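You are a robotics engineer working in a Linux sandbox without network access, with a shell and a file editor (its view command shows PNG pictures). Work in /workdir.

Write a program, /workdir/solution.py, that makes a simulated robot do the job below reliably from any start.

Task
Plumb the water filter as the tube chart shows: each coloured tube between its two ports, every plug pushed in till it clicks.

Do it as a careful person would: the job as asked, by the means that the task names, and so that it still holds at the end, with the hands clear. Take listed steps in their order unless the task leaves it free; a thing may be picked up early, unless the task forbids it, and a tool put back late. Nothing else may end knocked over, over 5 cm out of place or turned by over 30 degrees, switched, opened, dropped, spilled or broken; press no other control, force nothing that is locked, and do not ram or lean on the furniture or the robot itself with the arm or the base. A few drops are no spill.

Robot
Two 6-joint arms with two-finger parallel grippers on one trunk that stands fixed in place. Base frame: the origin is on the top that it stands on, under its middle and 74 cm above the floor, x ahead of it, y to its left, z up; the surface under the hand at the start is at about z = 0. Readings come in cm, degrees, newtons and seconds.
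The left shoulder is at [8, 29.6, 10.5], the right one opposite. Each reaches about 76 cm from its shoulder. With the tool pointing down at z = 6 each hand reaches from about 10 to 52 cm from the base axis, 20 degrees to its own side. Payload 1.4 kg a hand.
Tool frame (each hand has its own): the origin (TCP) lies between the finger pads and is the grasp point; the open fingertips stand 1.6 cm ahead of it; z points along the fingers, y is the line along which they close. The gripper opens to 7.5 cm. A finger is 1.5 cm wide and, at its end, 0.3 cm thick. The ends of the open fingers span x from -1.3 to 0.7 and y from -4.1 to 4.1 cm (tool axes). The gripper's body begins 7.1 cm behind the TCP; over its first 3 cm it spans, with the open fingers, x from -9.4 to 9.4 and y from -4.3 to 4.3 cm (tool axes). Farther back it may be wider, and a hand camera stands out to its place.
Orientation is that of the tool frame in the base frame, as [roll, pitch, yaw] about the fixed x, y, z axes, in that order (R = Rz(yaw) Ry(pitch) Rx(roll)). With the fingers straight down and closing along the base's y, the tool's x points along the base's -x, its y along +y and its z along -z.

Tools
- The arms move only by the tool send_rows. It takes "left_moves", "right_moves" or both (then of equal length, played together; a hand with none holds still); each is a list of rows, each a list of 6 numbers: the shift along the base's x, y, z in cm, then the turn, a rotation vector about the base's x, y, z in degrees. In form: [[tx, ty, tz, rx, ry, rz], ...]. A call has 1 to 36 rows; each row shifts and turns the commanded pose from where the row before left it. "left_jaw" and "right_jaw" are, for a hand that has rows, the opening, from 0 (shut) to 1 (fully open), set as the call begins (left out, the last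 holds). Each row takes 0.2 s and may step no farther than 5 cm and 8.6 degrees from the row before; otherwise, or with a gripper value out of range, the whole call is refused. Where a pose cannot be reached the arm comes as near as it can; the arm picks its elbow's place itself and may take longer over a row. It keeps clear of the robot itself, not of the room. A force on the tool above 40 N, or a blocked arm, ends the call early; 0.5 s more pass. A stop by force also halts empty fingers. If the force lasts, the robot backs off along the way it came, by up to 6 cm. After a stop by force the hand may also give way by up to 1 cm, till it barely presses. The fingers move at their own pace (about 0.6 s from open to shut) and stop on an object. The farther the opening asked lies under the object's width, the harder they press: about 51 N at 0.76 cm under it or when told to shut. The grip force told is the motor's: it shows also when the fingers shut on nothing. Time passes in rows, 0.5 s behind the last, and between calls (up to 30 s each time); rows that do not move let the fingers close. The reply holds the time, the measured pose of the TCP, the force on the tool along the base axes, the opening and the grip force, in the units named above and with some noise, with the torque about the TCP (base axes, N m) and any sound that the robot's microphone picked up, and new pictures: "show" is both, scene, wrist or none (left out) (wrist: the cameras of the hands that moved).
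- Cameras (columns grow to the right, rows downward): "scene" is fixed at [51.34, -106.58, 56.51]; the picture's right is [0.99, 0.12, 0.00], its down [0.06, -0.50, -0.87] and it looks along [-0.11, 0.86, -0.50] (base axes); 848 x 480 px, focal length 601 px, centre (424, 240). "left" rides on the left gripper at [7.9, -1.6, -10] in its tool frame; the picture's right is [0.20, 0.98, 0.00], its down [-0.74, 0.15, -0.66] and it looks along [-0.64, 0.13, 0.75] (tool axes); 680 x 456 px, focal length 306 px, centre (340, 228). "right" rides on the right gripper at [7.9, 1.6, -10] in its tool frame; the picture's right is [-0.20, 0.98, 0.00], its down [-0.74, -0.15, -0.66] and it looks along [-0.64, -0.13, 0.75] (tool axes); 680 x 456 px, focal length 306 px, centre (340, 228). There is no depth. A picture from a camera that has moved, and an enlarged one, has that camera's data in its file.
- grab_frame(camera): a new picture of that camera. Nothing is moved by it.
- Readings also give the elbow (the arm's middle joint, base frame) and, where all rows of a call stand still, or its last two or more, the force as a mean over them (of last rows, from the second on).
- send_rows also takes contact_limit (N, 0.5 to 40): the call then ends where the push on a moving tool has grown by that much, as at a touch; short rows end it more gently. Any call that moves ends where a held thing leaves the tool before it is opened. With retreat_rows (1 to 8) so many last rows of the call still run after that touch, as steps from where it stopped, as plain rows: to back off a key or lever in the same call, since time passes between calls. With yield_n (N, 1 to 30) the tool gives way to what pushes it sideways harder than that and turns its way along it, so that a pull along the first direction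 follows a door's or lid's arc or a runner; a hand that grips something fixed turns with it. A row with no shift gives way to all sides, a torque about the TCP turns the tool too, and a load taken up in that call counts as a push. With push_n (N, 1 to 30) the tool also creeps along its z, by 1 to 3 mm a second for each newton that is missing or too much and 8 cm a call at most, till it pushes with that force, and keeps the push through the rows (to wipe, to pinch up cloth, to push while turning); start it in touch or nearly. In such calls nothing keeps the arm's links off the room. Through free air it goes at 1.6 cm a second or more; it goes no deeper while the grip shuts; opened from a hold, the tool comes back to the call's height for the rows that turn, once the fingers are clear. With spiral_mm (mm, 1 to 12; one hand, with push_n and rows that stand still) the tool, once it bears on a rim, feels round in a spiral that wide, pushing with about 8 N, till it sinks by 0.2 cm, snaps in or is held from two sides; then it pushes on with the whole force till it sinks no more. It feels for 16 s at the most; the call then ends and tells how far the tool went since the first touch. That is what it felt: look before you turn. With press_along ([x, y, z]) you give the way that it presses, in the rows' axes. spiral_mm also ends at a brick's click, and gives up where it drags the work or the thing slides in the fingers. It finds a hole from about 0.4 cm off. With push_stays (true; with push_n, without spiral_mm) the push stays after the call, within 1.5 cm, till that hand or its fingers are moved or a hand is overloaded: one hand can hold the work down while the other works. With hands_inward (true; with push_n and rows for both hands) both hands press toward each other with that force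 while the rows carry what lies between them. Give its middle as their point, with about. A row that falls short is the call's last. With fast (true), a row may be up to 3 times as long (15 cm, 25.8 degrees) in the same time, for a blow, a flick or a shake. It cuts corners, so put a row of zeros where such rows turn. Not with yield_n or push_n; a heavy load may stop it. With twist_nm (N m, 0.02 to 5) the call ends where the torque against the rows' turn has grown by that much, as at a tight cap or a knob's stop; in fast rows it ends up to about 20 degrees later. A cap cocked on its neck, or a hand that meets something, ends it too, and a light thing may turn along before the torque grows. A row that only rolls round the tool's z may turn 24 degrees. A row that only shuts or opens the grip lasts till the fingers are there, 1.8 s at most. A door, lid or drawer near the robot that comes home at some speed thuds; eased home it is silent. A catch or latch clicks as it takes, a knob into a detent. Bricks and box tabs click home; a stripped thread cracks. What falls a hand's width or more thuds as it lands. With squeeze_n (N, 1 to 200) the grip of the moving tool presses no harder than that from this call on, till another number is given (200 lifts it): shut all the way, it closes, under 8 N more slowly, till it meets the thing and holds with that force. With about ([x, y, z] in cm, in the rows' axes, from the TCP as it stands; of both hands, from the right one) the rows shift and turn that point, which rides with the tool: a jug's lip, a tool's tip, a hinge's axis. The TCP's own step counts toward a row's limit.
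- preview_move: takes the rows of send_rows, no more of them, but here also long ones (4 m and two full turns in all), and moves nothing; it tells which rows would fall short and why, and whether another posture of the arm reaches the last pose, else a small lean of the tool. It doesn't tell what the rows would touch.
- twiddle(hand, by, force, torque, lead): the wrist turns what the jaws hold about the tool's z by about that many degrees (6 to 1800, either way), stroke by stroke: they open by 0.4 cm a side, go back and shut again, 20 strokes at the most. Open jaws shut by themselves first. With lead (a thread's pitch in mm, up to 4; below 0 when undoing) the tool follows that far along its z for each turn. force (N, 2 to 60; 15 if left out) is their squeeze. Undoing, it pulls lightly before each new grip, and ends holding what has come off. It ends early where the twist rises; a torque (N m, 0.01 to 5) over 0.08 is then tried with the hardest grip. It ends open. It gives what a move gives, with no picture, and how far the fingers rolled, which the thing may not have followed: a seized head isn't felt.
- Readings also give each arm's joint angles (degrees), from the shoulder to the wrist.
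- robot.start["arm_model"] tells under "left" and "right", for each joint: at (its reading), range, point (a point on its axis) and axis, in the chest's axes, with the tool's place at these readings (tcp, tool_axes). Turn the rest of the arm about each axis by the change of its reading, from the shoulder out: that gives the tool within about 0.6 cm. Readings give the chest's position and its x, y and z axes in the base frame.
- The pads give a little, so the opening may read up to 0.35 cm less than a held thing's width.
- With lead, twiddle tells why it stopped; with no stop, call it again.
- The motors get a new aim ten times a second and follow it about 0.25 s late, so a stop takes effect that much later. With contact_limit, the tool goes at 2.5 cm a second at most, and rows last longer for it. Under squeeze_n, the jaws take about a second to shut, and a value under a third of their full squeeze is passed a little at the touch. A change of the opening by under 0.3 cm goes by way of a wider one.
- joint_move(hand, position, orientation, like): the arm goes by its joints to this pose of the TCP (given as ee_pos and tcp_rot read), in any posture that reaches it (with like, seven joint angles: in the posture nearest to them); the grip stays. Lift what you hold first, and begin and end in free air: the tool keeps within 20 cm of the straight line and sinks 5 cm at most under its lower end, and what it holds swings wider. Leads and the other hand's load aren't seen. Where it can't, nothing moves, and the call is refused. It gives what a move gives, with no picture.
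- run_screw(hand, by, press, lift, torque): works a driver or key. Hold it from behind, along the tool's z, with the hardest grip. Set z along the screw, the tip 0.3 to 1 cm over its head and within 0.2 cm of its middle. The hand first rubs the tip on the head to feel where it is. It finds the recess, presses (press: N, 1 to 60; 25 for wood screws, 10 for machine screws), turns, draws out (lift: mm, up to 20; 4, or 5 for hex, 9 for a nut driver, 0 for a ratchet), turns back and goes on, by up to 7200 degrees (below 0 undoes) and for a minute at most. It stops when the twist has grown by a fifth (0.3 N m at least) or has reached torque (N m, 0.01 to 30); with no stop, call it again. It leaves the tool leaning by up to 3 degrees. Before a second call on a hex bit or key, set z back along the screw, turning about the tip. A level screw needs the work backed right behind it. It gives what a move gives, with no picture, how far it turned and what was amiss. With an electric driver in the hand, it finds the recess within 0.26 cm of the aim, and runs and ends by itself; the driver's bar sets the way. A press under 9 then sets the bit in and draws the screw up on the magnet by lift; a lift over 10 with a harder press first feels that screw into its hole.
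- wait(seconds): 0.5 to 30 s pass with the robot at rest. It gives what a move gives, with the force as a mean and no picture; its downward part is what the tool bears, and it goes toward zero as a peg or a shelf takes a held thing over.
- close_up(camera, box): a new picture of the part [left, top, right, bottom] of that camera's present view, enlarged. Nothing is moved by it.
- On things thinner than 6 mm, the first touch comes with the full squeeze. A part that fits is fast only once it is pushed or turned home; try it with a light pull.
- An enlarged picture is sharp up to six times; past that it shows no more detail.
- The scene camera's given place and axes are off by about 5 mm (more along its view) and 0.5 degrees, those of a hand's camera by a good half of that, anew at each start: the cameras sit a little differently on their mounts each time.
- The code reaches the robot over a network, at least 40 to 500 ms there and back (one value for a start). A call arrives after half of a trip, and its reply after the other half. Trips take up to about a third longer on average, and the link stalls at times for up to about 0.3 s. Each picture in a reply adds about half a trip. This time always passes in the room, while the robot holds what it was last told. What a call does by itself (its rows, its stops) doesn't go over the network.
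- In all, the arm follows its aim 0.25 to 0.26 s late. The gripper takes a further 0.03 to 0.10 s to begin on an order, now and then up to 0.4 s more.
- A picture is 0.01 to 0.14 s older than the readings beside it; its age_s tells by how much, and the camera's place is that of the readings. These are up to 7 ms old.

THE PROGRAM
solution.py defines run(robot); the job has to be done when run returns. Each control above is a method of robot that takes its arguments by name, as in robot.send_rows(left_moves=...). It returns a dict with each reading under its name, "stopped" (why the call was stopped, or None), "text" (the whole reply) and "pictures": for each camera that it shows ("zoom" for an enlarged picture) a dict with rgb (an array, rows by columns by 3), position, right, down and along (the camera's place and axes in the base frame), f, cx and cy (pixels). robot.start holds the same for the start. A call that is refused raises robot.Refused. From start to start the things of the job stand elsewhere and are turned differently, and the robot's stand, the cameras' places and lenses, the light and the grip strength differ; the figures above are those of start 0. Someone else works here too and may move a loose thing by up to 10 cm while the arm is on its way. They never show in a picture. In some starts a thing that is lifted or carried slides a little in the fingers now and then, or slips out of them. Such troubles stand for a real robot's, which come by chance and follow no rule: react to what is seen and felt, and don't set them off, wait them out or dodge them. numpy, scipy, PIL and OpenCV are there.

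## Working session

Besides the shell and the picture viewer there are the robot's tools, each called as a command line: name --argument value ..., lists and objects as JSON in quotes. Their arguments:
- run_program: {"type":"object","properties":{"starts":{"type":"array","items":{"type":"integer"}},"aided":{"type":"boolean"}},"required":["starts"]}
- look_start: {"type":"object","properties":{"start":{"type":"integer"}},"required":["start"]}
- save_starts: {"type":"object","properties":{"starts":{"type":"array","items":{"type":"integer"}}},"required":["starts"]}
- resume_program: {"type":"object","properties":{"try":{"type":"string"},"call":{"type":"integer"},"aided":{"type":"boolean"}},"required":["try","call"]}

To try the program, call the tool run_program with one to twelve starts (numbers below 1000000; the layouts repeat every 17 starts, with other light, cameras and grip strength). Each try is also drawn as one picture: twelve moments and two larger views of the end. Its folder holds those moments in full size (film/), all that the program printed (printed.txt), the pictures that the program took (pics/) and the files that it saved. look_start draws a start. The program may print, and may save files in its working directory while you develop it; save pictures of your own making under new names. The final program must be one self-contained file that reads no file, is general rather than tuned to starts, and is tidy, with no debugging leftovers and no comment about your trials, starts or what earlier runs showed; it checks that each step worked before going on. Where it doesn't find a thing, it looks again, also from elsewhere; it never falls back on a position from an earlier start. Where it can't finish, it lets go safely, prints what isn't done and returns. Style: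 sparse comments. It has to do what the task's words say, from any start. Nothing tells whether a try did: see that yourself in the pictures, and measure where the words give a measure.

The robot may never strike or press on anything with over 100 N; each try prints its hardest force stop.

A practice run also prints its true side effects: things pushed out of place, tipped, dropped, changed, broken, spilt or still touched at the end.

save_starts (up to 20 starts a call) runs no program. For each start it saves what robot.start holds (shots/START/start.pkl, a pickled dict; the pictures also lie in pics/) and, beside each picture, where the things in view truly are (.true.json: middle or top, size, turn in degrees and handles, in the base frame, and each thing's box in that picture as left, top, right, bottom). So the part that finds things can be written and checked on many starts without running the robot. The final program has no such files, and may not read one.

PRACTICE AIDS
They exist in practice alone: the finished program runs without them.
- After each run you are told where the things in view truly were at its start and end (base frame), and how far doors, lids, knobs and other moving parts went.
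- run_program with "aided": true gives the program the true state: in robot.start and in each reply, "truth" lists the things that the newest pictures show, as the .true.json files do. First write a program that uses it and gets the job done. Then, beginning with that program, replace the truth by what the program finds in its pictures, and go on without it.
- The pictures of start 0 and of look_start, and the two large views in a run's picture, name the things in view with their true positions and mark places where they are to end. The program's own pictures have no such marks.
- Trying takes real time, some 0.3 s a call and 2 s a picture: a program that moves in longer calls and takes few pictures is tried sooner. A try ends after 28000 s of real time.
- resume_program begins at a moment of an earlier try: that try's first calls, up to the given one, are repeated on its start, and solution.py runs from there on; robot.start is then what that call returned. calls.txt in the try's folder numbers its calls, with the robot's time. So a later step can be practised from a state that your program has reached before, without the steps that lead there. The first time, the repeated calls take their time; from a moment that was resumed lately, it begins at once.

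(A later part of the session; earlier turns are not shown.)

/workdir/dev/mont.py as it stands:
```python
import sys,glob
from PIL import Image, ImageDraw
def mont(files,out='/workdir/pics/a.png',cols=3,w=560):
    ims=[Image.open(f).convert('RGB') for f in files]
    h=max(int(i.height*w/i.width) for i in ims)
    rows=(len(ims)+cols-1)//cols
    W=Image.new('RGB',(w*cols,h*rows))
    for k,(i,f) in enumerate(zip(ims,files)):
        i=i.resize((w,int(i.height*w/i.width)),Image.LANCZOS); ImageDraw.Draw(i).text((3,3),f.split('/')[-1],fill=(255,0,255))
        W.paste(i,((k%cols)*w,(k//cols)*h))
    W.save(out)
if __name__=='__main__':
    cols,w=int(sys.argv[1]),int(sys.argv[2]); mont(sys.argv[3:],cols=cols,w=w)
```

```bash
cd /workdir; cat parts/p6_plan.py
```

```text
SLANT, PLUMB = np.float64(-41), np.float64(90)
OPEN, AJAR, NARROW, LIFT = 3.4, 3.0, 2.6, 12.0
FIRST, SECOND = (3.5, 3.9), (1.5, 3.0)  # how far over and behind its port a first and a second plug arrive
STEM = PLUG_TIP - PLUG_FRONT
FINGERTIPS = np.array([(x, y, 1.6) for x in (0.55, -0.3) for y in (-0.85, 0.85)])
BEARINGS = np.arange(0, 360, 10.)


def usual_grip(theta):
    """A plug's middle and axis in the tool's axes; one that can be pushed in is held by its rear."""
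    t = np.radians(theta)
    axis, pad = np.stack([np.sin(t), 0 * t, np.cos(t)], -1), np.array([0.05, 0, 1.0])
    return pad + ((abs(theta) < 55) * (1.3 - axis @ pad))[..., None] * axis, axis


def slant_of(grip):
    return np.degrees(np.arctan2(grip[1][..., 0], grip[1][..., 2]))


def grip_of(tool, middle, axis):
    """How the fingers hold a plug that they have closed on."""
    return apply(inverse(tool), middle) * [1, 0, 1], unit(axis @ tool[:3, :3] * [1, 0, 1])


def holding(grip, middle, axis, closing):
    """Tool poses that bring a held plug to a place, with the fingers closing along a direction."""
    R = tool_axes(axis, closing, slant_of(grip))
    return pose(R, middle - (R @ grip[0][..., None])[..., 0])


def spun(axis, theta, spin):
    """The line of closing that is level, with the fingers pointing down, when spin is 0."""
    across = unit(np.cross(axis, UP) + [1e-6, 0, 0]) * np.sign(theta)[..., None]
    spin = np.radians(spin)[..., None]
    return np.cos(spin) * across + np.sin(spin) * np.cross(axis, across)


def grasps(middle, axis, theta, spin=0.0):
    T = holding(usual_grip(theta), middle, axis, spun(axis, theta, spin))
    return shifted(T, np.maximum(0.1 - apply(T, FINGERTIPS)[..., 2].min(-1), 0)[..., None] * UP)


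def drawn_back(T, axis, back, up):
    """The tool moved away from a plug, across its axis."""
    return shifted(T, np.asarray(back)[..., None] * np.cross(axis, T[..., :3, 1]) + np.asarray(up)[..., None] * UP)


def u_line(middle, axis, side, length):
    """Points along a tube in its rest shape, from one plug's tip round to the other's."""
    back = np.array([-PLUG_TIP, 2, length / 2, length - 2, length, length - 2, length / 2, 2, -PLUG_TIP])
    across = U_WIDTH * np.array([0, 0, 0, 0, 0.5, 1, 1, 1, 1])
    return middle[..., None, :] - back[:, None] * axis[..., None, :] + across[:, None] * side[..., None, :]


def hanging_line(middle, axis, side, length):
    """The like for a tube that is held by one plug; its far half hangs from the bend, down to the table."""
    bend = middle + length * unit(-axis - 0.27 * norm(axis[..., :2])[..., None] * UP)
    leg = unit(0.9 * axis - UP)
    line = np.stack([middle + PLUG_TIP * axis, middle - 2 * axis, (middle - length * axis + 2 * bend + 3 * middle) / 6, bend,
                     *(bend + 4.2 * side + k * leg for k in (2, length / 2, length, length + 4.5))], -2)
    return np.maximum(line, [-999, -999, PLUG_RADIUS])


def densify(line, parts=3):
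    steps = np.arange((line.shape[-2] - 1) * parts + 1) / parts
    return np.maximum(1 - abs(steps[:, None] - np.arange(line.shape[-2])), 0) @ line


def plug_rod(middle, axis):
    return rods([middle + 0.9 * axis, middle - 0.8 * axis], PLUG_RADIUS)


def arch_rods(a, b, axis, length):
    """The space in and under a tube from an upright plug at a to a plug at b, whose end makes the last two rods."""
    span = (b - a) * [1, 1, 0]
    rise = np.sqrt(max(length ** 2 - 0.2 * norm(span) ** 2, 16))
    level = np.array([[0.4], [0.6], [0.82], [1]])
    lean = -axis * [1, 1, 0] * 0.25 / max(norm(axis[:2]), 0.25)
    middle = (a + b) / 2 + rise * (level * UP + level ** 1.3 * lean)
    half = np.array([[0.44], [0.36], [0.22], [0.02]]) * span + np.array([[0.3], [0.6], [1.1], [0.4]]) * unit(span)
    return np.concatenate([rods([a, *(middle - half), *(middle + half)[::-1]], 0.7),
                           np.c_[middle - half, middle + half, np.full(4, 0.3)][:3],
                           rods([middle[0] + half[0], b], 0.5), plug_rod(b, axis)])


def ease(room, poses, gap, ignore=(), enough=36, bonus=0.0, spare=4):
    """How comfortable each sequence of tool poses is: about 1 at best, below -5 if it is not possible.

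    The most promising ones are tried till enough are found.
    """
    q = room.cal.reading(poses)
    limber = np.minimum(joint_room(q).min(-1) - spare, 12) / 20
    for T in room.mishaps:
        bonus = bonus - 0.5 * (norm(apply(poses[:, 0], MARKS) - apply(T, MARKS)).max(1) < 3.5)
    order = np.argsort(-limber - bonus)
    order, rated = order[limber[order] > 0][:300], np.full(len(q), -9.0)
    for part in np.array_split(order, 1 + len(order) // 20):
        firm, soft = room.clearances(q[part].reshape(-1, 6), gap, ignore).reshape(q[part].shape[:2] + (2,)).min(1).T
        rated[part] = np.where(firm < -0.25, -9, limber[part] + 1.5 * np.minimum(firm, 0.2) + 0.3 * np.minimum(soft, 0.6)
                               + 0.4 * np.minimum(soft + 0.6, 0))
        if (rated > 0).sum() >= enough:
            break
    return rated + bonus


def port_ease(room, port, grip, colour, hover, spare=4):
    """The ease of pushing a held plug into a port and leaving it, for each bearing."""
    seated = holding(grip, port + PLUG_FRONT * UP, -UP, room.across(BEARINGS))
    poses = [seated, *(drawn_back(seated, -UP, *step) for step in ((0, hover[0] + STEM), (hover[1], hover[0] + STEM), (4, 1)))]
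    aims = sprung(np.nan_to_num(room.cal.reading(seated)), grip[0] + PLUG_TIP * grip[1], np.array([0, 0, 23, 0, 0, 0]))
    strain = np.minimum(own_room(aims, *body_spheres('right', aims, forward('right', aims), 1.3)[:2]) - 1.5, joint_room(aims) / 3)
    return ease(room, np.stack(poses, 1), 2.2, (colour,), bonus=0.25 * np.clip(strain, -4, 0), spare=spare)


def withdrawal(T, axis, back, early, late, parts):
    """Poses by which the hand draws back from a standing plug, rising at once or toward the end."""
    return np.stack([drawn_back(T, axis, back * part, early * (1 - np.exp(-back * part / 1.4)) + late * part ** 2)
                     for part in parts], -3)


def way_out(room, T, axis, gap):
    """The best such way that ends clear of the tubes."""
    back, early, late = grid([4., 5.5, 7, 9], [0., 1, 2, 3.2], [0.5, 2, 4])
    poses = withdrawal(T, axis, back, early, late, (0.1, 0.2, 0.35, 0.5, 0.7, 1))
    q = room.cal.reading(poses)
    free = room.clearances(q.reshape(-1, 6), gap).reshape(q.shape[:2] + (2,))
    rated = (5 * np.minimum(free[..., 0], 0.5).mean(1) + 3 * np.minimum(free[..., 0].min(1), 0)
             + 0.5 * np.minimum(free[..., 1], 0).mean(1) + np.minimum(free[:, -1].min(1), 1.2)
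             - 0.05 * np.hypot(back, early + late) + 0.5 * np.minimum(joint_room(q).min(1) - 3, 0))
    return poses[rated.argmax()]


def lift_of(plug):
    return max(PORT_TOP + PLUG_TIP + SECOND[0] - plug[0][2], 0.8) * UP


def second_grasp(room, colour, seat, plug, length, ends):
    """The best way to take a hanging plug to a port, whose ease is given for each slant.

    Gives its rating, the slant and spin of the grasp, and the bearing at the port.
    """
    room = copy.copy(room)
    room.tubes = {**room.tubes, colour: np.r_[arch_rods(seat, *plug[:2], length)[:-2], plug_rod(seat, -UP)]}
    theta, spin = grid(list(ends), BEARINGS)
    T = grasps(plug[0], plug[1], theta, spin)
    twist = angle(T[:, None, :3, 1] * [1, 1, 0], room.across(BEARINGS))
    then = np.array([ends[t] for t in theta]) - (twist / 90) ** 2
    way = withdrawal(T, plug[1], 5., np.clip(7.8 - plug[0][2], 0, 3), 1., (0, 0.2, 0.45, 1))
    low = plug[0][2] < LOW
    # At a steep slant the hand's camera bears on the tube's bend, and a plug with nothing under it gives way
    risk = np.maximum(theta + 37, 0) / 25 * (1 + (T[:, :3, 1] @ (seat - plug[0]) > -1)) * (1 + 2 * low)
    rated = ease(room, np.concatenate([way, shifted(T, lift_of(plug))[:, None]], 1), AJAR, enough=40,
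                 bonus=then.max(1) - abs(theta + 40) / 100 - risk - 0.3 * low)
    k = rated.argmax()
    return rated[k], theta[k], spin[k], BEARINGS[then[k].argmax()]


def end_ease(room, port, colour):
    return {theta: port_ease(room, port, usual_grip(theta), colour, SECOND) for theta in np.arange(-45, -14, 5.)}


def rest_places(room, seat, away):
    """Where the free plug may come to rest beside a seated one: on a cartridge's crest, or hanging lower."""
    x, y, _ = apply(inverse(room.cal.board), seat + BESIDE * away)
    crest = CARTRIDGES[abs(CARTRIDGES - y).argmin()]
    off = abs(y - crest) if abs(x) < 6.8 else 9
    places = [(x, y, ON_CREST)] * int(off < 1.2) + [(x, y + max(3 - off, 0) * np.sign(y - crest), HANGING)] * int(off > 0.5)
    return apply(room.cal.board, places)


def crest_place(room, seat, away):
    """The nearest place on a cartridge where that plug can be stood instead; or None."""
    places = apply(room.cal.board, np.stack(grid(np.arange(-5.5, 5.6, 0.25), CARTRIDGES, [ON_CREST]), 1))
    shift = norm((places - seat - BESIDE * away)[:, :2]) + 9 * (norm((places - seat)[:, :2]) < 3.9)
    return places[shift.argmin()] if shift.min() < 4 else None


def detour_rating(room, colour, seat, away, length, ends):
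    """The rating for standing a low plug on a cartridge, and taking it from there."""
    crest = crest_place(room, seat, away)
    return -3 if crest is None else max(second_grasp(room, colour, seat, (crest, leaning(seat, crest)), length, ends)[0] - 0.9, -3)


def first_ports(room, colour, ports, length):
    """For either side (along the tool's y) that the other plug may be on: a rating, a port and a bearing."""
    places = apply(room.cal.board, PORT_XYZ[ports])
    ends, best = [end_ease(room, place, colour) for place in places], {}
    for k in (0, 1):
        seat, first = places[k] + PLUG_FRONT * UP, port_ease(room, places[k], usual_grip(SLANT), colour, FIRST)
        for side in (1, -1):
            away = side * room.across(BEARINGS)
            crowd = room.tube_distance(densify(u_line(seat, -UP, away, length)), (colour,)).min(1)
            rated = first + 0.3 * np.minimum(crowd - 2, 0) - (angle(away, places[1 - k] - places[k]) / 80) ** 2
            rests = [rest_places(room, seat, direction) for direction in away]
            promise = rated + 0.35 * np.array([rest[:, 2].mean() for rest in rests])
            for j in [j for j in np.argsort(-promise)[:3] if rated[j] > max(best.get(side, (0,))[0] - 2.2, -2)]:
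                then = [second_grasp(room, colour, seat, (rest, leaning(seat, rest)), length, ends[1 - k])[0] for rest in rests[j]]
                if min(then) < 1.2:
                    then = np.maximum(then, detour_rating(room, colour, seat, away[j], length, ends[1 - k]))
                best[side] = max(best.get(side, (-9,)), (rated[j] + np.mean(then), ports[k], BEARINGS[j]))
    return best


def plumbing_order(room, tubes):
    """The hand works best from the side where no tube stands yet, so it goes outward from the best first tube."""
    tubes = sorted(tubes, key=lambda tube: -PORT_XYZ[tube.ports, 1].sum())

    def rating(tube, done):
        then = copy.copy(room)
        then.plugged = {port for other in done for port in other.ports}
        then.tubes = {other.colour: arch_rods(*apply(room.cal.board, PORT_XYZ[other.ports] + PLUG_FRONT * UP), -UP, other.length)
                      for other in done}
        return max(first_ports(then, tube.colour, tube.ports, tube.length).values(), default=(-9,))[0]

    rightward = np.array([rating(tube, tubes[:k]) for k, tube in enumerate(tubes)])
    leftward = np.array([rating(tube, tubes[k + 1:]) for k, tube in enumerate(tubes)])
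    others = np.cumsum(leftward) - leftward + rightward.sum() - np.cumsum(rightward)
    first = max(np.argsort(-others - np.maximum(leftward, rightward))[:3], key=lambda k: others[k] + rating(tubes[k], []))
    return tubes[first:] + tubes[:first][::-1]


def pick_ways(T, lift):
    return np.stack([T, shifted(T, 5 * UP), shifted(T, lift * UP)], -3)


def finger_room(plug, closing, others, gap):
    """The opening and the sideways shift that keep the fingers off other plugs."""
    sides = np.full(2, gap / 2)
    for other in others:
        offset = other[0] - plug[0]
        if abs(offset @ plug[1]) < 2.6:
            k = int(offset @ closing > 0)
            sides[k] = np.clip(abs(offset @ closing) / 2 - 0.15, 0.85, sides[k])
    return sides.sum(), (sides[1] - sides[0]) / 2 * closing


def places_to_lay(room, colour, length, side, start, theta):
    """Free places (midway between the plugs), directions, tool poses and ratings for a tube to be picked at a slant."""
    x, y, yaw = grid(np.arange(-20, 75, 2.5), np.arange(-90, 35, 2.5), np.arange(0, 360, 10.))
    centre = np.stack([x, y, np.full_like(x, PLUG_RADIUS)], 1)
    keep = np.maximum(room.overhang(centre), room.overhang(centre - length * heading(yaw)) - 3) < 0
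    keep[keep] = np.repeat(room.firm_distance(centre[::36], False) > 4, 36)[keep]
    centre, yaw = centre[keep], yaw[keep]
    for swing in (10, -10):
        middle = centre - side * U_WIDTH / 2 * heading(yaw + 90)
        q = in_parts(room.cal.reading, pick_ways(grasps(middle, heading(yaw + swing), theta), 9), 1000)
        keep = (joint_room(q).min(1) > 6) & ((theta == SLANT) | (abs(q[:, 0, 5]) < 70))
        centre, yaw, middle = centre[keep], yaw[keep], middle[keep]
    line = densify(u_line(middle, heading(yaw), side * heading(yaw + 90), length), 2)
    firm = in_parts(lambda part: room.firm_distance(part, False).min(1), line)
    soft = in_parts(lambda part: room.tube_distance(part, (colour,)).min(1), line)
    rated = 0.3 * (np.minimum(np.minimum(firm, soft + 0.5), 3.5) - 3.5)
    rated -= (norm(centre - start) + norm(centre - room.cal.board[:3, 3])) / 150
    picks = np.concatenate([pick_ways(grasps(middle, heading(yaw + swing), theta), 9)[:, ::2] for swing in (10, -10)], 1)
    return [values[firm > 1.5] for values in (centre, yaw, picks, rated - (theta != SLANT))]


def lay_way(room, colour, grip, places):
    """The rating and the tool pose for laying down a tube; its other plug is on the grip's side grip[2]."""
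    centre, yaw, picks, rated = (np.repeat(values, 3, 0) for values in places)
    theta, axis = slant_of(grip), heading(yaw)
    closing = spun(axis, theta, np.tile([0., -20, 20], len(places[0])))
    dip = np.radians(max(-SLANT - abs(theta), 0) if theta < 0 else max(60 - theta, 0))
    T = holding(grip, centre - grip[2] * U_WIDTH / 2 * spun(axis, theta, 0.0) + (0.15 + PLUG_TIP * np.sin(dip)) * UP,
                np.cos(dip) * axis - np.sin(dip) * UP, closing)
    T = shifted(T, np.maximum(0.25 - apply(T, FINGERTIPS)[..., 2].min(-1), 0)[:, None] * UP)
    ways, rated = pick_ways(T, LIFT), rated - 0.8 * abs(closing[:, 2])
    keep = joint_room(room.cal.reading(ways)).min(1) > 4
    if not keep.any():
        return -9, None
    rated = ease(room, np.concatenate([ways[keep], picks[keep]], 1), 2.6, (colour,), 12, rated[keep])
    return rated.max(), T[keep][rated.argmax()]


def lies_flat(plug):
    return abs(plug[1][2]) < 0.2 and plug[0][2] < 1.5


def pick_options(room, colour, plugs):
    """Ways to take a plug of a free tube: rating, side of the other plug, plug, slant, spin, skew, other plugs.

    A lying plug may be taken at a skew; the closing fingers then turn it.
    """
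    options = []
    for plug in plugs:
        others = [other for other in plugs if other is not plug] or [(room.tubes[colour][:, :3].mean(0),)]
        for low, high in ((60, 95), (100, 115), (120, 135), (-130, -100), (-95, -75), (-70, -15), (SLANT, SLANT)):
            theta, spin, skew = grid(np.arange(low, high + 1, 5.), np.arange(-180, 180, 7.5), np.arange(-40, 41, 10.))
            keep = (skew == 0) | (abs(spin) < 25) & (abs(theta) > 70) & lies_flat(plug)
            theta, spin, skew = theta[keep], spin[keep], skew[keep]
            T = grasps(plug[0], turn(skew[:, None] * UP) @ plug[1], theta, spin)
            askew = abs(T[:, 2, 1]) + np.maximum(T[:, 2, 2] + 0.3, 0)
            bonus = -3 * askew - abs(skew) / 60 - abs(abs(theta) - 90) / 150 + 0.1 * min(plug[2] - 0.6, 0)
            rated = ease(room, pick_ways(T, 9)[askew < 0.7], NARROW, (colour,), 5, bonus[askew < 0.7])
            if rated.size and rated.max() > -5:
                k = np.flatnonzero(askew < 0.7)[rated.argmax()]
                side = np.sign(T[k, :3, 1] @ (others[0][0] - plug[0]))
                options.append((rated.max(), side, plug, theta[k], spin[k], skew[k], others))
    return sorted(options, key=lambda option: -option[0])


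def turning_pick(room, colour, options, places):
    """The best of these ways to take a tube that lets it be laid at one of the places; or None."""
    best, choice = -5, None
    for option in options:
        if option[0] + 0.5 > best:
            rating = option[0] + lay_way(room, colour, (*usual_grip(option[3]), option[1]), places)[0]
            best, choice = (rating, option) if rating > best else (best, choice)
    return choice


def vantage(room, now, gap, points, slopes, distances, apart=(), ignore=(), wide=False):
    """A posture near `now` from which the hand's camera sees these points, and not as the eyes `apart` do.

    With wide, they may lie toward a side of the picture.
    """
    bearing, slope, distance = grid(np.arange(0, 360, 15.), slopes, distances)
    toward = -(np.sin(np.radians(slope))[:, None] * heading(bearing) + np.cos(np.radians(slope))[:, None] * UP)
    eyes = points.mean(0) - distance[:, None] * toward
    sight = points[:, None, None] + np.arange(1.5, 18)[:, None] * unit(eyes - points[:, None])[:, :, None]
    cost = 200 * ramp(room.distance(sight, ignore).min(2), 0.6, 0).mean(0) + 3 * (distance - min(distances))
    for eye in apart:
        cost += 8 * np.maximum(55 - angle(toward, points.mean(0) - eye), 0)
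    k, roll, aside = grid(np.arange(len(eyes)), np.arange(0, 360, 20.), [0, -0.5, 0.5] if wide else [0])
    R = turn(toward[k] * roll[:, None]) @ turn_onto(unit([0, -0.36, 1] + aside[:, None] * [1, 0.1, 0]), toward[k])
    q = in_parts(room.cal.reading, pose(R, eyes[k]) @ inverse(room.cal.mount), 2000)
    order = np.flatnonzero(joint_room(q) > 6)
    order = order[np.argsort((cost[k] + norm((q - now) * [1.5, 1, 1, 1, 1, 0.7]))[order])][:1500]
    for part in np.array_split(order, 1 + len(order) // 30):
        good = room.clearance(q[part], gap) > 2
        if good.any():
            return q[part[good.argmax()]]
    raise Setback('there is no place to look from')
```

```bash
cd /workdir; cat parts/p4_arm.py; cat parts/p3_room.py
```

```text
class Setback(Exception):
    """A step didn't work out."""


class Arm:
    """Moves the right arm by true poses and takes its pictures."""

    def __init__(self, robot):
        self.robot, self.state = robot, robot.start
        self.cal = Calibration('right', inverse(reading_pose(self.state, 'right'))
                               @ camera_pose(self.state['pictures']['right']))
        self.room = Room(self.cal, PARKED)
        self.clicks, self.aim = 0, None

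    def posture(self, hand='right'):
        return joints(hand, reading_pose(self.state, hand))

    @property
    def tool(self):
        return self.cal.tool(self.posture())

    @property
    def gap(self):
        return self.state['right_grip_width']

    @property
    def force(self):
        return self.state.get('right_mean force', self.state['right_wrist_force'])

    def send(self, poses, hand='right', start=None, rest=2, gap=None, **options):
        """Goes through these poses, given as they would be read; tells whether it was stopped."""
        poses = [reading_pose(self.state, hand) if start is None else start, *poses]
        rows = []
        for a, b in zip(poses, poses[1:]):
            step = np.r_[b[:3, 3] - a[:3, 3], turn_vector(b[:3, :3] @ a[:3, :3].T)]
            parts = 1 + int(max(norm(step[:3]) / 4.9, norm(step[3:]) / 8.5))
            rows += [(step / parts).tolist()] * parts
        rows += [[0.0] * 6] * rest
        if gap is not None:
            options[hand + '_jaw'] = gap / JAW
        for k in range(0, len(rows), 36):
            self.state = self.robot.send_rows(**{hand + '_moves': rows[k:k + 36]}, **options)
            self.clicks += any(line.startswith('heard') and 'snap' in line for line in self.state['text'].splitlines())
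            if self.state['stopped']:
                return True
        return False

    def follow(self, postures, hand='right', **options):
        poses = []
        for a, b in zip(postures, postures[1:]):
            T = forward(hand, np.linspace(a, b, 21))
            length = 20 * max(norm(np.diff(T[:, :3, 3], axis=0)).max() / 4.6,
                              norm(turn_vector(T[1:, :3, :3] @ np.swapaxes(T[:-1, :3, :3], 1, 2))).max() / 8.0)
            n = int(length) + 4
            speed = np.minimum(np.minimum(np.arange(1, n + 1), np.arange(n, 0, -1)), 3)
            poses.append(forward(hand, a + (np.cumsum(speed) / speed.sum())[:, None] * (b - a)))
        return self.send(np.concatenate(poses), hand, **options)

    def travel(self, goal, gap=None, load=None):
        """Goes to a posture on a free way."""
        width = self.gap if gap is None else max(gap, self.gap)
        way = self.room.route(self.posture(), goal, width, load)
        if way is None:
            raise Setback('no free way')
        if self.follow(way, gap=gap):
            raise Setback('the arm was stopped on its way')

    def slide(self, *goals, step=1.5, **options):
        """Goes straight through true poses."""
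        lines = [pose_line(a, b, step)[1:] for a, b in zip((self.tool, *goals), goals)]
        q = self.cal.reading(np.concatenate(lines))
        if joint_room(q).min() < -4:
            raise Setback('a pose is out of reach')
        if self.send(forward('right', q), **options):
            raise Setback('the hand was stopped')

    def settle(self, goal, point=(0, 0, 0), tries=4):
        """Works off what the soft joints leave over at a point of the tool."""
        for _ in range(tries):
            if norm((apply(self.tool, point) - apply(goal, point)) * [1, 1, 0.5]) < 0.1 or self.force[2] > 6:
                break
            self.slide(goal)

    def press(self, point, *stages):
        """Goes through stages (pose, downward push, rows), bearing with a point of the tool on a firm thing.

        The force comes from the joints' springs. Each call goes on from the aim of the one before;
        a first stage of no rows sets that aim.
        """
        aims = [self.aim]
        for T, force, rows in stages:
            aim = sprung(self.cal.reading(T), point, np.array([0, 0, force, 0, 0, 0]))
            aims = aims + list(np.linspace(aims[-1], aim, rows + 1)[1:]) if rows else [aim]
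        self.aim, aims = aims[-1], forward('right', np.array(aims))
        if self.send(aims[1:], start=aims[0]):
            raise Setback('the hand was stopped at a port')
        if 'out of reach' in self.state['text']:
            self.aim = sprung(self.posture(), np.zeros(3), np.r_[self.force, 100 * np.array(self.state['right_torque'])])

    def sink(self):
        """Lowers the hand straight down as far as it has room."""
        poses = shifted(self.tool, -np.arange(1, self.tool[2, 3])[:, None] * UP)
        q = self.cal.reading(poses)
        free = np.cumprod((self.room.clearance(q, self.gap) > 0.3) & (joint_room(q) > 0)).sum()
        if free:
            self.send(forward('right', q[1:free:2]), contact_limit=8)

    def back_off(self):
        """Takes a short step to where the hand has room."""
        here = self.tool
        steps = np.array([back * here[:3, k] + up * UP for k in (0, 2) for back in (0, -3, -6) for up in (0, 3, 6)]
                         + [back * unit(here[:3, 2] * [1, 1, 0]) + up * UP for back in (-4, -8) for up in (1, 4)])
        q = self.cal.reading(shifted(here, np.linspace(0.25, 1, 4)[:, None] * steps[:, None]))
        room = self.room.clearance(q.reshape(-1, 6), self.gap).reshape(-1, 4)
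        rating = np.minimum(room[:, -1], 2) + np.minimum(room, 0).mean(1) - 0.05 * norm(steps)
        best = np.where(joint_room(q).min(1) > -2, rating, -99).argmax()
        if best:
            self.send(forward('right', q[best]))

    def grip(self, gap, **options):
        self.send([], rest=3, gap=gap, **options)
        return self.gap

    def view(self, picture):
        q = joints('right', camera_pose(picture) @ inverse(self.cal.given_mount))
        view = View(picture, self.cal.tool(q) @ self.cal.mount, q, self.gap)
        hide_fingers(view, self.cal.tool(q))
        return view

    def look(self):
        return self.view(self.robot.grab_frame(camera='right')['pictures']['right'])

    def close_up(self, point, half):
        """An enlarged picture of what lies within `half` of a point."""
        lens = self.robot.start['pictures']['right']
        view = View(lens, self.tool @ self.cal.mount)
        rows = np.clip(half * view.f / norm(point - view.camera[:3, 3]), view.size[1] / 12, view.size[1] / 2)
        reach = rows * view.size / view.size[1]
        middle = np.clip(view.project(point), reach, view.size - reach)
        box = [int(round(k)) for k in np.r_[middle - reach, middle + reach]]
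        return self.view(self.robot.close_up(camera='right', box=box)['pictures']['zoom'])


def pose_line(a, b, step):
    shift, twist = b[:3, 3] - a[:3, 3], turn_vector(b[:3, :3] @ a[:3, :3].T)
    t = np.linspace(0, 1, 2 + int(max(norm(shift), norm(twist) / 3) / step))[:, None]
    return pose(turn(t * twist) @ a[:3, :3], a[:3, 3] + t * shift)


def hide_fingers(view, tool):
    half = view.gap / 2
    edge = [(0.55, 1.6, 0.25), (-0.3, 1.6, 0.25), (-1.3, 0.5, 0.45), (0.75, 0, 0.55)]
    root = [(0.75, -1.5, 1.1), (-2.3, -1.5, 1.1)]
    base = [(0.75, -5, 2.7), (0.75, -6.2, 2.8), (-9.2, -4.8, 2.7), (-9.2, -6.2, 2.8)]
    for side in (-1, 1):
        for outline in (edge + root, root + base):
            view.hide(apply(tool, [(x, side * (half + t * k), z) for x, z, t in outline for k in (0, 1)]), view.f / 200)
    wide = max(4.5, half + 2.9)
    view.hide(apply(tool, np.stack(grid([0.9, -9.2], [-wide, wide], [-6.0, -9.5]), 1)), view.f / 100)


def finger_spheres(gap):
    """Spheres (x, y, z, radius, margin) that fill the two fingers, in the tool's axes."""
    spots = [(0.15, 1.25, 0.35), (0.35, 0.4, 0.4), (-0.8, 0.45, 0.4), (0.25, -0.7, 0.5), (-1.3, -0.7, 0.5)]
    spots += [(x, -2.0, 0.7) for x in (0.05, -1.1, -2.1)] + [(x, -3.7, 1.0) for x in (-0.2, -1.8, -3.4)]
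    spots += [(x, -5.8, 1.3) for x in (-0.5, -2.5, -4.4, -6.2, -8.0)]
    return np.array([(x, side * (gap / 2 + r - 0.1), z, r, 0.4 * r - 0.14) for x, z, r in spots for side in (-1, 1)])


HAND = np.array([(x, y, -8.4, 1.6, 0.4) for x in (-0.6, -3.1, -5.5, -7.9) for y in (-3, -1, 1, 3)]
                + [(-8.8, y, -7.7, 0.7, 0.4) for y in np.linspace(-3.8, 3.8, 7)]
                + [(-8.6, y, -5.3, 0.7, 0.4) for y in np.linspace(-3, 3, 6)]
                + [(-4.4, 0, z, 3.2, 0.5) for z in (-11, -13.8, -16.6)]
                + [(x, 0.8, -12, 0.7, 0.2) for x in (0.5, 2, 3.5, 5, 6.5)] + [(8.6, 1.6, -11, 1.7, 0.2)])
MARKS = np.array([(0, 0, 1), (8.6, 1.6, -11), (-9, 0, -6)])  # the fingertips, the camera and the heel


def body_spheres(hand, q, tool, gap):
    """Centres, radii and margins of spheres that fill the hand and the arm."""
    (shoulder, elbow, root, wrist, centre, outward), _ = links(hand, q)
    fixed = np.concatenate([finger_spheres(gap), HAND])
    arm = [centre - 6.4 * outward, centre - 3.2 * outward, (wrist + centre) / 2 - 4 * outward, elbow, root]
    arm += [wrist + k * (root - wrist) for k in (0, 0.2, 0.4, 0.6, 0.8)]
    arm += [elbow + k * (shoulder - elbow) for k in (0.2, 0.4)]
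    return (np.concatenate([apply(tool, fixed[:, :3]), np.stack(arm, -2)], -2),
            np.r_[fixed[:, 3], [3.3] * len(arm)], np.r_[fixed[:, 4], [0.8] * len(arm)])


def own_room(q, centres, radii):
    """How far the right hand keeps from its own upper arm and foot."""
    shoulder, elbow = links('right', q)[0][:2]
    hand, upper = centres[:, :-9], (elbow - shoulder)[:, None]
    t = np.clip(((hand - shoulder[:, None]) * upper).sum(-1) / UPPER ** 2, 0, 1)
    return (np.minimum(norm(hand - shoulder[:, None] - t[..., None] * upper) - 3.5,
                       np.maximum(norm(hand[..., :2] - SHOULDER['right'][:2]) - 5.5, hand[..., 2] - 14)) - radii[:-9]).min(1)


def rod_distance(points, parts):
    """Each point's distance from the nearest rod."""
    points, parts = np.asarray(points, np.float32), np.asarray(parts, np.float32)
    a, d = parts[:, :3], parts[:, 3:6] - parts[:, :3]
    length = np.maximum((d * d).sum(1), 1e-6)
    along = points @ d.T - (a * d).sum(1)
    t = np.clip(along / length, 0, 1)
    square = (points * points).sum(1)[:, None] - 2 * points @ a.T + (a * a).sum(1) + t * (t * length - 2 * along)
    return (np.sqrt(np.maximum(square, 0)) - parts[:, 6]).min(1)


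def cylinder_distance(radial, axial):
    return np.hypot(np.maximum(radial, 0), np.maximum(axial, 0)) + np.minimum(np.maximum(radial, axial), 0)


def rods(line, radius):
    """A polyline as rows of (start, end, radius)."""
    line = np.asarray(line, float)
    return np.c_[line[:-1], line[1:], np.broadcast_to(radius, len(line) - 1)]


class Room:
    """What the right arm has to keep clear of."""

    def __init__(self, cal, parked):
        self.cal, self.chart = cal, None
        centres, radii, _ = body_spheres('left', parked, forward('left', parked), 0)
        keep = radii > 1.5
        self.robot = np.concatenate([
            np.c_[centres, centres, radii + 1][keep][12:], rods([(0, 0, 0), (0, 0, 4)], 9),
            rods([(0, 0, 8), (-18, 0, 70)], 6.5), rods([(6, 30, 0), (6, 30, 22)], 6),
            *[rods([(x, y - 8.5, -1), (x, y + 8.5, -1)], 2.6) for x in (4, 7.5) for y in (-30, 30)]])
        self.tubes, self.plugged, self.table = {}, set(), None
        self.mishaps = []  # poses of the tool at which something went wrong

    def across(self, bearing):
        """Directions that are given from the filter's x."""
        return heading(bearing + azimuth(self.cal.board[:3, 0]))

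    def filter_rods(self):
        board = self.cal.board
        parts = [rods(apply(board, [(x, y, 0), (x, y, PORT_TOP - 1.1)]), 1.15) for x, y in PORTS.values()]
        parts += [rods(apply(board, [(-4.9, y, CARTRIDGE_HEIGHT), (4.9, y, CARTRIDGE_HEIGHT)]), 2.4) for y in CARTRIDGES]
        parts += [rods(apply(board, PORT_XYZ[k] + [[0, 0, 0], [0, 0, 2.2]]), 0.85) for k in self.plugged]
        return np.concatenate(parts)

    def span_table(self):
        """Takes the table to reach at least as far as the things that stand and lie on it."""
        corners = [apply(self.cal.board, np.stack(grid([-12.5, 12.5], [-20.5, 20.5], [0]), 1)),
                   apply(self.chart, np.stack(grid([0, 10], [-CHART_HALF, CHART_HALF], [0]), 1)),
                   [(2, -40, 0), (2, 40, 0), (-4, 0, 0)], *[v[:, :3] for v in self.tubes.values()]]
        self.table = ConvexHull(np.concatenate(corners)[:, :2]).equations

    def overhang(self, points):
        return (points[..., :2] @ self.table[:, :2].T + self.table[:, 2]).max(-1)

    def firm_distance(self, points, table=True):
        """How far each point is from the nearest firm thing."""
        flat = points.reshape(-1, 3)
        local = apply(inverse(self.cal.board), flat)
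        x, y, z = local.T
        ports = np.hypot(x[:, None] - PORT_XYZ[:, 0], y[:, None] - PORT_XYZ[:, 1])
        crest = np.hypot(abs(y[:, None] - CARTRIDGES).min(1), z - CARTRIDGE_HEIGHT)
        out = np.min([rod_distance(flat, self.robot), (abs(local) - BOARD_HALF).max(1), z + 99 * (not table),
                      cylinder_distance(crest - CARTRIDGE_RADIUS, abs(x) - CARTRIDGE_HALF),
                      cylinder_distance(ports.min(1) - PORT_RADIUS, z - PORT_TOP),
                      cylinder_distance(ports[:, list(self.plugged)].min(1, initial=99) - PLUG_RADIUS, z - PORT_TOP - 3)], 0)
        if self.chart is not None:
            x, y, z = apply(inverse(self.chart), flat).T
            lean = np.radians(CHART_LEAN)
            face = z * np.sin(lean) - x * np.cos(lean)
            top = z - CHART_HEIGHT * np.cos(lean)
            out = np.minimum(out, np.maximum(np.maximum(face, top), abs(y) - CHART_HALF) - 0.5)
            out = np.minimum(out, 14 - x)
        return out.reshape(points.shape[:-1])

    def tube_distance(self, points, ignore=()):
        parts = [v for name, v in self.tubes.items() if name not in ignore]
        if not parts:
            return np.full(points.shape[:-1], 99.0)
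        return rod_distance(points.reshape(-1, 3), np.concatenate(parts)).reshape(points.shape[:-1])

    def distance(self, points, ignore=()):
        """How far each point is from all that stands or lies on the table."""
        return np.minimum(self.firm_distance(points, False), self.tube_distance(points, ignore))

    def clearances(self, q, gap, ignore=(), load=None):
        """The least room, beyond the margins, to firm things and to tubes in each of the postures q."""
        q = np.atleast_2d(q)
        out = np.full((len(q), 2), -9.0)
        valid = np.isfinite(q).all(1)
        for part in np.array_split(np.flatnonzero(valid), 1 + valid.sum() // 20) if valid.any() else ():
            tool = self.cal.tool(q[part])
            centres, radii, margins = body_spheres('right', q[part], tool, gap)
            out[part, 0] = np.minimum((self.firm_distance(centres) - radii - margins).min(1), own_room(q[part], centres, radii))
            out[part, 1] = (self.tube_distance(centres, ignore) - radii - margins).min(1)
            if load is not None:
                out[part, 1] = np.minimum(out[part, 1], self.distance(load(tool), ignore).min(1) - 1)
        return out

    def clearance(self, q, gap, ignore=(), load=None):
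        return self.clearances(q, gap, ignore, load).min(1)

    def waypoints(self, ends, count):
        """Postures over the two ends of a way, and others scattered between and above them."""
        up, back = grid([5., 11, 18], [0., 7])
        tools = self.cal.tool(ends)[:, None]
        raised = self.cal.reading(shifted(tools, up[:, None] * UP - back[:, None] * tools[..., :3, 2] * [1, 1, 0]))
        rng = np.random.default_rng(count)
        mix = np.clip(rng.choice([0, 0.5, 1], (count, 1)) + rng.normal(0, 0.25, (count, 6)), 0, 1)
        scatter = rng.normal([0, -14, -8, 0, 0, 0], [12, 15, 15, 15, 15, 15], (count, 6)) * rng.uniform(0.6, 0.8 + count / 200, (count, 1))
        nodes = np.clip(np.r_[raised.reshape(-1, 6), ends[0] + mix * (ends[1] - ends[0]) + scatter], Q_LOW + 5, Q_HIGH - 5)
        return nodes[np.isfinite(nodes).all(1)]

    def route(self, start, goal, gap, load=None):
        """Postures from start to goal, joined by free straight lines in the joints; or None."""
        ends = np.array([start, goal])
        least, places = self.clearance(ends, gap, (), load) - 0.3, apply(self.cal.tool(ends), MARKS)

        def free(q):
            away = norm(apply(self.cal.tool(q), MARKS)[:, None] - places).max(2)
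            return self.clearance(q, gap, (), load) >= np.minimum(margin, (least + 0.1 * margin * np.maximum(away - 3, 0)).min(1))

        def joined(a, b):
            q = joint_line(a, b, 2.5)
            return all(free(q[k::4]).all() for k in (2, 0, 1, 3) if k < len(q))

        for margin, count in ((2.0, 140), (1.6, 300), (0.8, 360)):
            if joined(start, goal):
                return ends
            nodes = self.waypoints(ends, count)
            way = shortest_way(np.r_[ends, nodes[free(nodes)]], joined)
            if way is not None:
                return way
        return None


def shortest_way(nodes, joined):
    """From the first posture to the second by way of the others; only the steps that are wanted get tested."""
    cost, tried = norm((nodes[:, None] - nodes) * [1.3, 1.5, 1.5, 1, 1, 1]) + 12, set()
    for _ in range(400):
        length, before = dijkstra(cost, indices=1, return_predecessors=True)
        if np.isinf(length[0]):
            break
        way = [0]
        while way[-1] != 1:
            way.append(before[way[-1]])
        for a, b in zip(way, way[1:]):
            if (a, b) not in tried and not joined(nodes[a], nodes[b]):
                cost[a, b] = cost[b, a] = 0
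                break
            tried.add((a, b))
        else:
            return nodes[way]
    return None


def joint_line(a, b, step):
    return np.linspace(a, b, 2 + int(abs(b - a).max() / step))
```

```bash
cd /workdir/dev; cat wrap.py; cat sg.sh; cat rl.py; cat h7.py; cat pv.py
```

```text
# ---- development wrapper ----
import pickle, time, os, json, traceback, functools
np.set_printoptions(precision=2, suppress=True, linewidth=220)
LOG = open('log.txt', 'w', buffering=1)
class Rec:
    def __init__(s, rb, n=0): s.rb, s.start, s.n, s.Refused, s.t, s.truth, s.keep = rb, rb.start, n, rb.Refused, 0, None, []
    def __getattr__(s, name):
        def f(**k):
            s.n += 1; r = getattr(s.rb, name)(**k); s.t = r.get('time', s.t); s.truth = r.get('truth', s.truth) if r.get('pictures') else s.truth
            extra = [l[:150] for l in r.get('text', '').split('\n') if not l.startswith(('left_', 'right_', 'chest', 'time', 'right joints', 'left joints', 'stops so far', 'stopped in'))]
            if name == 'send_rows':
                rows = k.get('right_moves', k.get('left_moves'))
                s.keep.append((s.n, k, {a: b for a, b in r.items() if a not in ('pictures', 'truth')}))
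                if extra or r['stopped']: say('   !', (r['stopped'] or '')[:110], extra, 'F', r['right_wrist_force'], 'at', r['right_ee_pos'])
            return r
        return f
R = None; DEPTH = [0]; DATA = []
T0 = time.time(); LIMIT = dict(setbacks=12, time=2100)
class Abort(Exception): pass
def say(*a): print('%4d %4.0f' % (R.n, R.t), ' ' * DEPTH[0], *a, file=LOG)
def short(v):
    if isinstance(v, Tube): return v.colour
    if isinstance(v, (View, Room)): return '.'
    if isinstance(v, np.ndarray): return str(v[:3, 3] if v.shape == (4, 4) else v) if v.size <= 16 else 'arr%s' % (v.shape,)
    if isinstance(v, (list, tuple)): return '(' + ' '.join(short(k) for k in v[:6]) + ')'
    if isinstance(v, dict): return '{' + ' '.join('%s:%s' % (a, short(b)) for a, b in list(v.items())[:2]) + '}'
    if isinstance(v, (float, np.floating)): return '%.2f' % v
    return str(v)[:20]
def spy(owner, name, args=True, after=None):
    f = getattr(owner, name) if isinstance(owner, type) else owner[name]
    @functools.wraps(f)
    def g(*a, **k):
        t = time.process_time()
        if args == 'pre': say('>', name, short(a[1:]))
        DEPTH[0] += 1
        try: r = f(*a, **k)
        except Setback as e: DEPTH[0] -= 1; say('x', name, e); raise
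        DEPTH[0] -= 1
        t = time.process_time() - t
        if args != 'pre' or r is not None or after: say('<', name, short(a[1:]) if args is True else '', '=', short(r) if name != 'pick_options' else '', after(a, r) if after else '', '[%.1fs]' % t if t > .5 else '')
        return r
    setattr(owner, name, g) if isinstance(owner, type) else owner.__setitem__(name, g)
def true_plugs(colour):
    T = R.truth
    if T is None: return ''
    T = T['things'] if isinstance(T, dict) else T
    return ' '.join('%s y%.0f t%s' % (t['centre'], t['yaw'], t.get('tilt')) for t in T if t['name'] == colour + ' tube plug')
def keep_view(a, r):
    v = copy.copy(r); v.rgb = v.hidden = None; DATA.append(('view', R.n, v, JOB.cal.tool(r.q), r.hidden.any(), R.truth)); r.n = R.n
    return ''
def note(kind):
    def f(a, r):
        shots = a[0] if isinstance(a[0], list) else [(a[0], None)]
        DATA.append((kind, R.n, [(getattr(v, 'n', None), v.camera) for v, _ in shots], CUR[0], [k for k in a[1:] if not isinstance(k, Room)], r, R.truth)); return true_plugs(CUR[0])
    return f
CUR = ['-']; SETBACKS = [0]; HOLE = [None]
def install():
    cv2.setNumThreads(1)
    G = globals()
    for n in ('find_free', 'find_raised', 'take', 'take_hanging', 'lay_down', 'seat', 'stand', 'raise_plug', 'let_go', 'inspect', 'lift'): spy(Job, n, 'pre')
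    spy(Job, 'push_home', False, lambda a, r: '')
    def where(j):
        d = apply(j.arm.tool, j.tip()) - HOLE[0]; y = j.arm.tool[:3, 1]
        return 'f %.2f s %.2f F %s T %s w %s' % (d @ np.cross(UP, y), d @ y, j.arm.state.get('right_mean force'), j.arm.state['right_torque'], j.arm.gap)
    spy(Job, 'depth', False, lambda a, r: where(a[0]))
    def hole(a, r): HOLE[0] = r; return 'off %s' % (r - a[0].port(a[2]))
    spy(Job, 'sight_hole', True, hole); spy(Job, 'follow_filter', False, lambda a, r: a[0].cal.values[19:])
    spy(Arm, 'settle', False, lambda a, r: 'err %s rot %s' % (apply(a[0].tool, a[2] if len(a) > 2 else [0, 0, 0]) - apply(a[1], a[2] if len(a) > 2 else [0, 0, 0]), turn_vector(a[0].tool[:3, :3] @ a[1][:3, :3].T)))
    spy(Arm, 'grip'); spy(Arm, 'travel', True, lambda a, r: 'err %s' % (a[0].posture() - a[1]))
    f = Arm.view
    def view(s, p): r = f(s, p); keep_view(None, r); return r
    Arm.view = view
    sg = G['second_grasp']
    def second(*a):
        r = sg(*a)
        if len(a[3]) == 3: say('second_grasp', short(r))
        return r
    G['second_grasp'] = second
    for n in ('lying_plugs', 'raised_plugs'): spy(G, n, False, note(n))
    spy(G, 'held_plug', False, lambda a, r: 'from %s th %.1f -> %.1f ' % (a[2][0], slant_of(a[2]), slant_of(r[0])) + note('held_plug')(a, r))
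    spy(G, 'pick_options', False, lambda a, r: [(round(float(o[0]), 2), int(o[1]), int(o[3]), int(o[4]), int(o[5])) for o in r[:5]]); spy(G, 'lay_way', False) if 0 else None
    for n in ('first_ports', 'read_chart', 'plumbing_order'): spy(G, n, False)
    spy(G, 'calibrate', False, lambda a, r: a[0].values)
    ff = G['fit_plug']
    def fp(*a, **k):
        r = ff(*a, **k)
        if len(a) == 5: say('confirm', short(r), 'from', short(a[1:3]), true_plugs(CUR[0])); note('confirm')(a, r)
        return r
    G['fit_plug'] = fp
    lg = Job.let_go
    def let_go(s, tube): SETBACKS[0] += 1; return lg(s, tube)
    Job.let_go = let_go
    st = Job.step
    def step(s, tube):
        CUR[0] = tube.colour; say('== step', tube.colour, tube.seated, 'cpu %.0f real %.0f' % (time.process_time(), time.time() - T0))
        if SETBACKS[0] >= LIMIT['setbacks'] or R.t > LIMIT['time']: raise Abort
        rb, state = s.arm.robot, s.arm.state; s.arm.robot = None
        pickle.dump(_plain(s, rb), open('state_%d.pkl' % R.n, 'wb')); s.arm.robot = rb
        st(s, tube)
    Job.step = step
def _plain(j, rb):
    return dict(white=j.white, tubes=[vars(t) for t in j.tubes], cal=vars(j.cal), room={k: v for k, v in vars(j.room).items() if k not in ('cal', 'robot')}, start={k: v for k, v in rb.start.items()})
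_run = run; _Job = Job.__init__; JOB = None
def run(robot):
    global R
    resume = json.load(open('/workdir/dev/resume.json')) if os.path.exists('/workdir/dev/resume.json') else None
    R = Rec(robot, resume['call'] if resume else 0); install()
    def init(s, rb):
        global JOB
        JOB = s
        if not resume:
            _Job(s, rb); me = json.load(open('/workdir/dev/plan.json')).get(os.getcwd().split('start')[-1], {})
            if me.get('order'):
                sv = s.survey
                def survey(): sv(); s.tubes = [t for c in me['order'] for t in s.tubes if t.colour == c]
                s.survey = survey
            if me.get('exec'): s.plumb = lambda: exec(open('/workdir/dev/' + me['exec']).read(), dict(globals(), job=s))
            return
        S = pickle.load(open('/workdir/runs/%s/state_%d.pkl' % (resume['try'], resume['call']), 'rb')); now = rb.start; rb.start = S['start']; _Job(s, rb)
        s.arm.state = now if 'right_ee_pos' in now else rb.wait(seconds=.5)
        s.white = S['white']; vars(s.cal).update(S['cal']); vars(s.room).update(S['room']); s.room.plugged = {p for t in S['tubes'] for p in t['seated']}
        for d in S['tubes']: t = Tube(d['colour'], d['ports']); vars(t).update(d); t.plan = None; s.tubes.append(t)
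        s.survey = lambda: None
        if resume.get('exec'): s.plumb = lambda: exec(open('/workdir/dev/' + resume['exec']).read(), dict(globals(), job=s))
        if resume.get('only'): s.plumb = lambda: [s.step(t) for t in s.tubes if t.colour in resume['only'] for _ in range(resume.get('steps', 6)) if len(t.seated) < 2]
    Job.__init__ = init
    try: _run(R)
    except Abort: print('aborted')
    except Exception: traceback.print_exc(file=LOG); print(traceback.format_exc()[-600:])
    finally:
        for d in DATA:
            if d[0] == 'view': d[2].__class__ = type('V', (), {}); 
        pickle.dump(dict(data=[(d[0], d[1], vars(d[2]), *d[3:]) if d[0] == 'view' else d for d in DATA], rows=R.keep, white=JOB.white, values=JOB.cal.values), open('data.pkl', 'wb'))
        import resource; print('time %.0f calls %d cpu %.0f real %.0f mem %d' % (R.t, R.n, time.process_time(), time.time() - T0, resource.getrusage(0).ru_maxrss / 1000))
#!/bin/bash
# sg.sh RUN from to : very condensed log
awk -v a=${2:-0} -v b=${3:-9999} '$1>=a && $1<=b' /workdir/runs/$1*/log.txt | grep -E '== step| x |raised_plugs|held_plug|confirm|second_grasp|> seat|> stand|> raise|> take |grip \(0|!|sight_hole' | grep -vE "x (take_hanging|raise_plug|push_home|find_raised)" | uniq | sed -E 's/np.int64//g; s/np.float64//g; s/\[ +/[/g; s/ +/ /g; s/ = None//; s/from \(\[.*\]\) \[/| [/; s/the force on the tool changed.*\[\]/limit/; s/\[[0-9.]+s\]//; s/ cpu.*//; s/ y-?[0-9]+ t/t/g; s/^ ?([0-9]+) [0-9]+ /\1 /; s/> raise_plug.*/> raise_plug/; s/\(\(\[[^)]*\)\)\)$//' | cut -c1-${W:-170}
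import pickle,sys,glob,os,numpy as np,cv2
from core import *
import core
np.set_printoptions(precision=2, suppress=True, linewidth=220)
class Run:
    def __init__(s,name):
        s.dir=glob.glob('/workdir/runs/%s*'%name)[0]
        class U(pickle.Unpickler):
            def find_class(self,m,n):
                if hasattr(core,n) and not m.startswith(('numpy','builtins')): return getattr(core,n)
                return super().find_class(m,n)
        s.U=U
        s.D=U(open(s.dir+'/data.pkl','rb')).load(); s.white=s.D['white']
        pics=sorted((f for f in glob.glob(s.dir+'/pics/*.png') if not os.path.basename(f).startswith('000')),key=lambda f:int(os.path.basename(f).split('_')[0]))
        vs=[d for d in s.D['data'] if d[0]=='view']
        assert len(pics)>=len(vs),(len(pics),len(vs))
        s.files={d[1]:f for d,f in zip(vs,pics[-len(vs):])}; s.vs={d[1]:d for d in vs}
    def view(s,n,camera=None,hide=True):
        d=s.vs[n]; v=View.__new__(View); vars(v).update(d[2]); v.rgb=cv2.imread(s.files[n])[...,::-1].copy(); v.hidden=np.zeros(v.rgb.shape[:2],np.uint8); v.tool=d[3]; v.truth=d[5]
        if hide: hide_fingers(v,d[3])
        if camera is not None: v.camera=camera
        return v
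    def items(s,kind): return [d for d in s.D['data'] if d[0]==kind]
    def state(s,n): return s.U(open(s.dir+'/state_%d.pkl'%n,'rb')).load()
def tplugs(truth,colour):
    T=truth['things'] if isinstance(truth,dict) else truth
    return [t for t in T if t['name']==colour+' tube plug']
from rl import *
R=Run(sys.argv[1]); last=None
for n,d in sorted(R.vs.items()):
    if d[5] is None: continue
    t=tplugs(d[5],sys.argv[2]); s=' '.join('%s t%s'%(k['centre'],k['tilt']) for k in t)
    if t and s!=last: print(n,s); last=s
# pv.py RUN n n n : pictures of these calls, ports drawn, hidden part darkened
from rl import *
from mont import mont
R=Run(sys.argv[1]); fs=[]
B=flat_pose(*R.D['values'][19:])
for n in map(int,sys.argv[2:]):
    v=R.view(n); im=v.rgb[...,::-1].copy(); 
    cs,_=cv2.findContours(v.hidden,cv2.RETR_LIST,cv2.CHAIN_APPROX_NONE); cv2.drawContours(im,cs,-1,(255,255,0),1)
    P=apply(B,PORT_XYZ)
    for k,(u,p) in enumerate(zip(v.project(P),P)):
        if abs(u).max()<2000: cv2.circle(im,tuple(np.int32(u)),2,(255,0,255),-1); cv2.putText(im,'%d %.0f'%(k,angle(v.camera[:3,3]-p,UP)),tuple(np.int32(u+8)),0,.4,(255,0,255))
    fs.append('/tmp/pv%d.png'%n); cv2.imwrite(fs[-1],im)
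mont(fs,cols=2 if len(fs)<=4 else 3,w=680 if len(fs)<=4 else 520)
```

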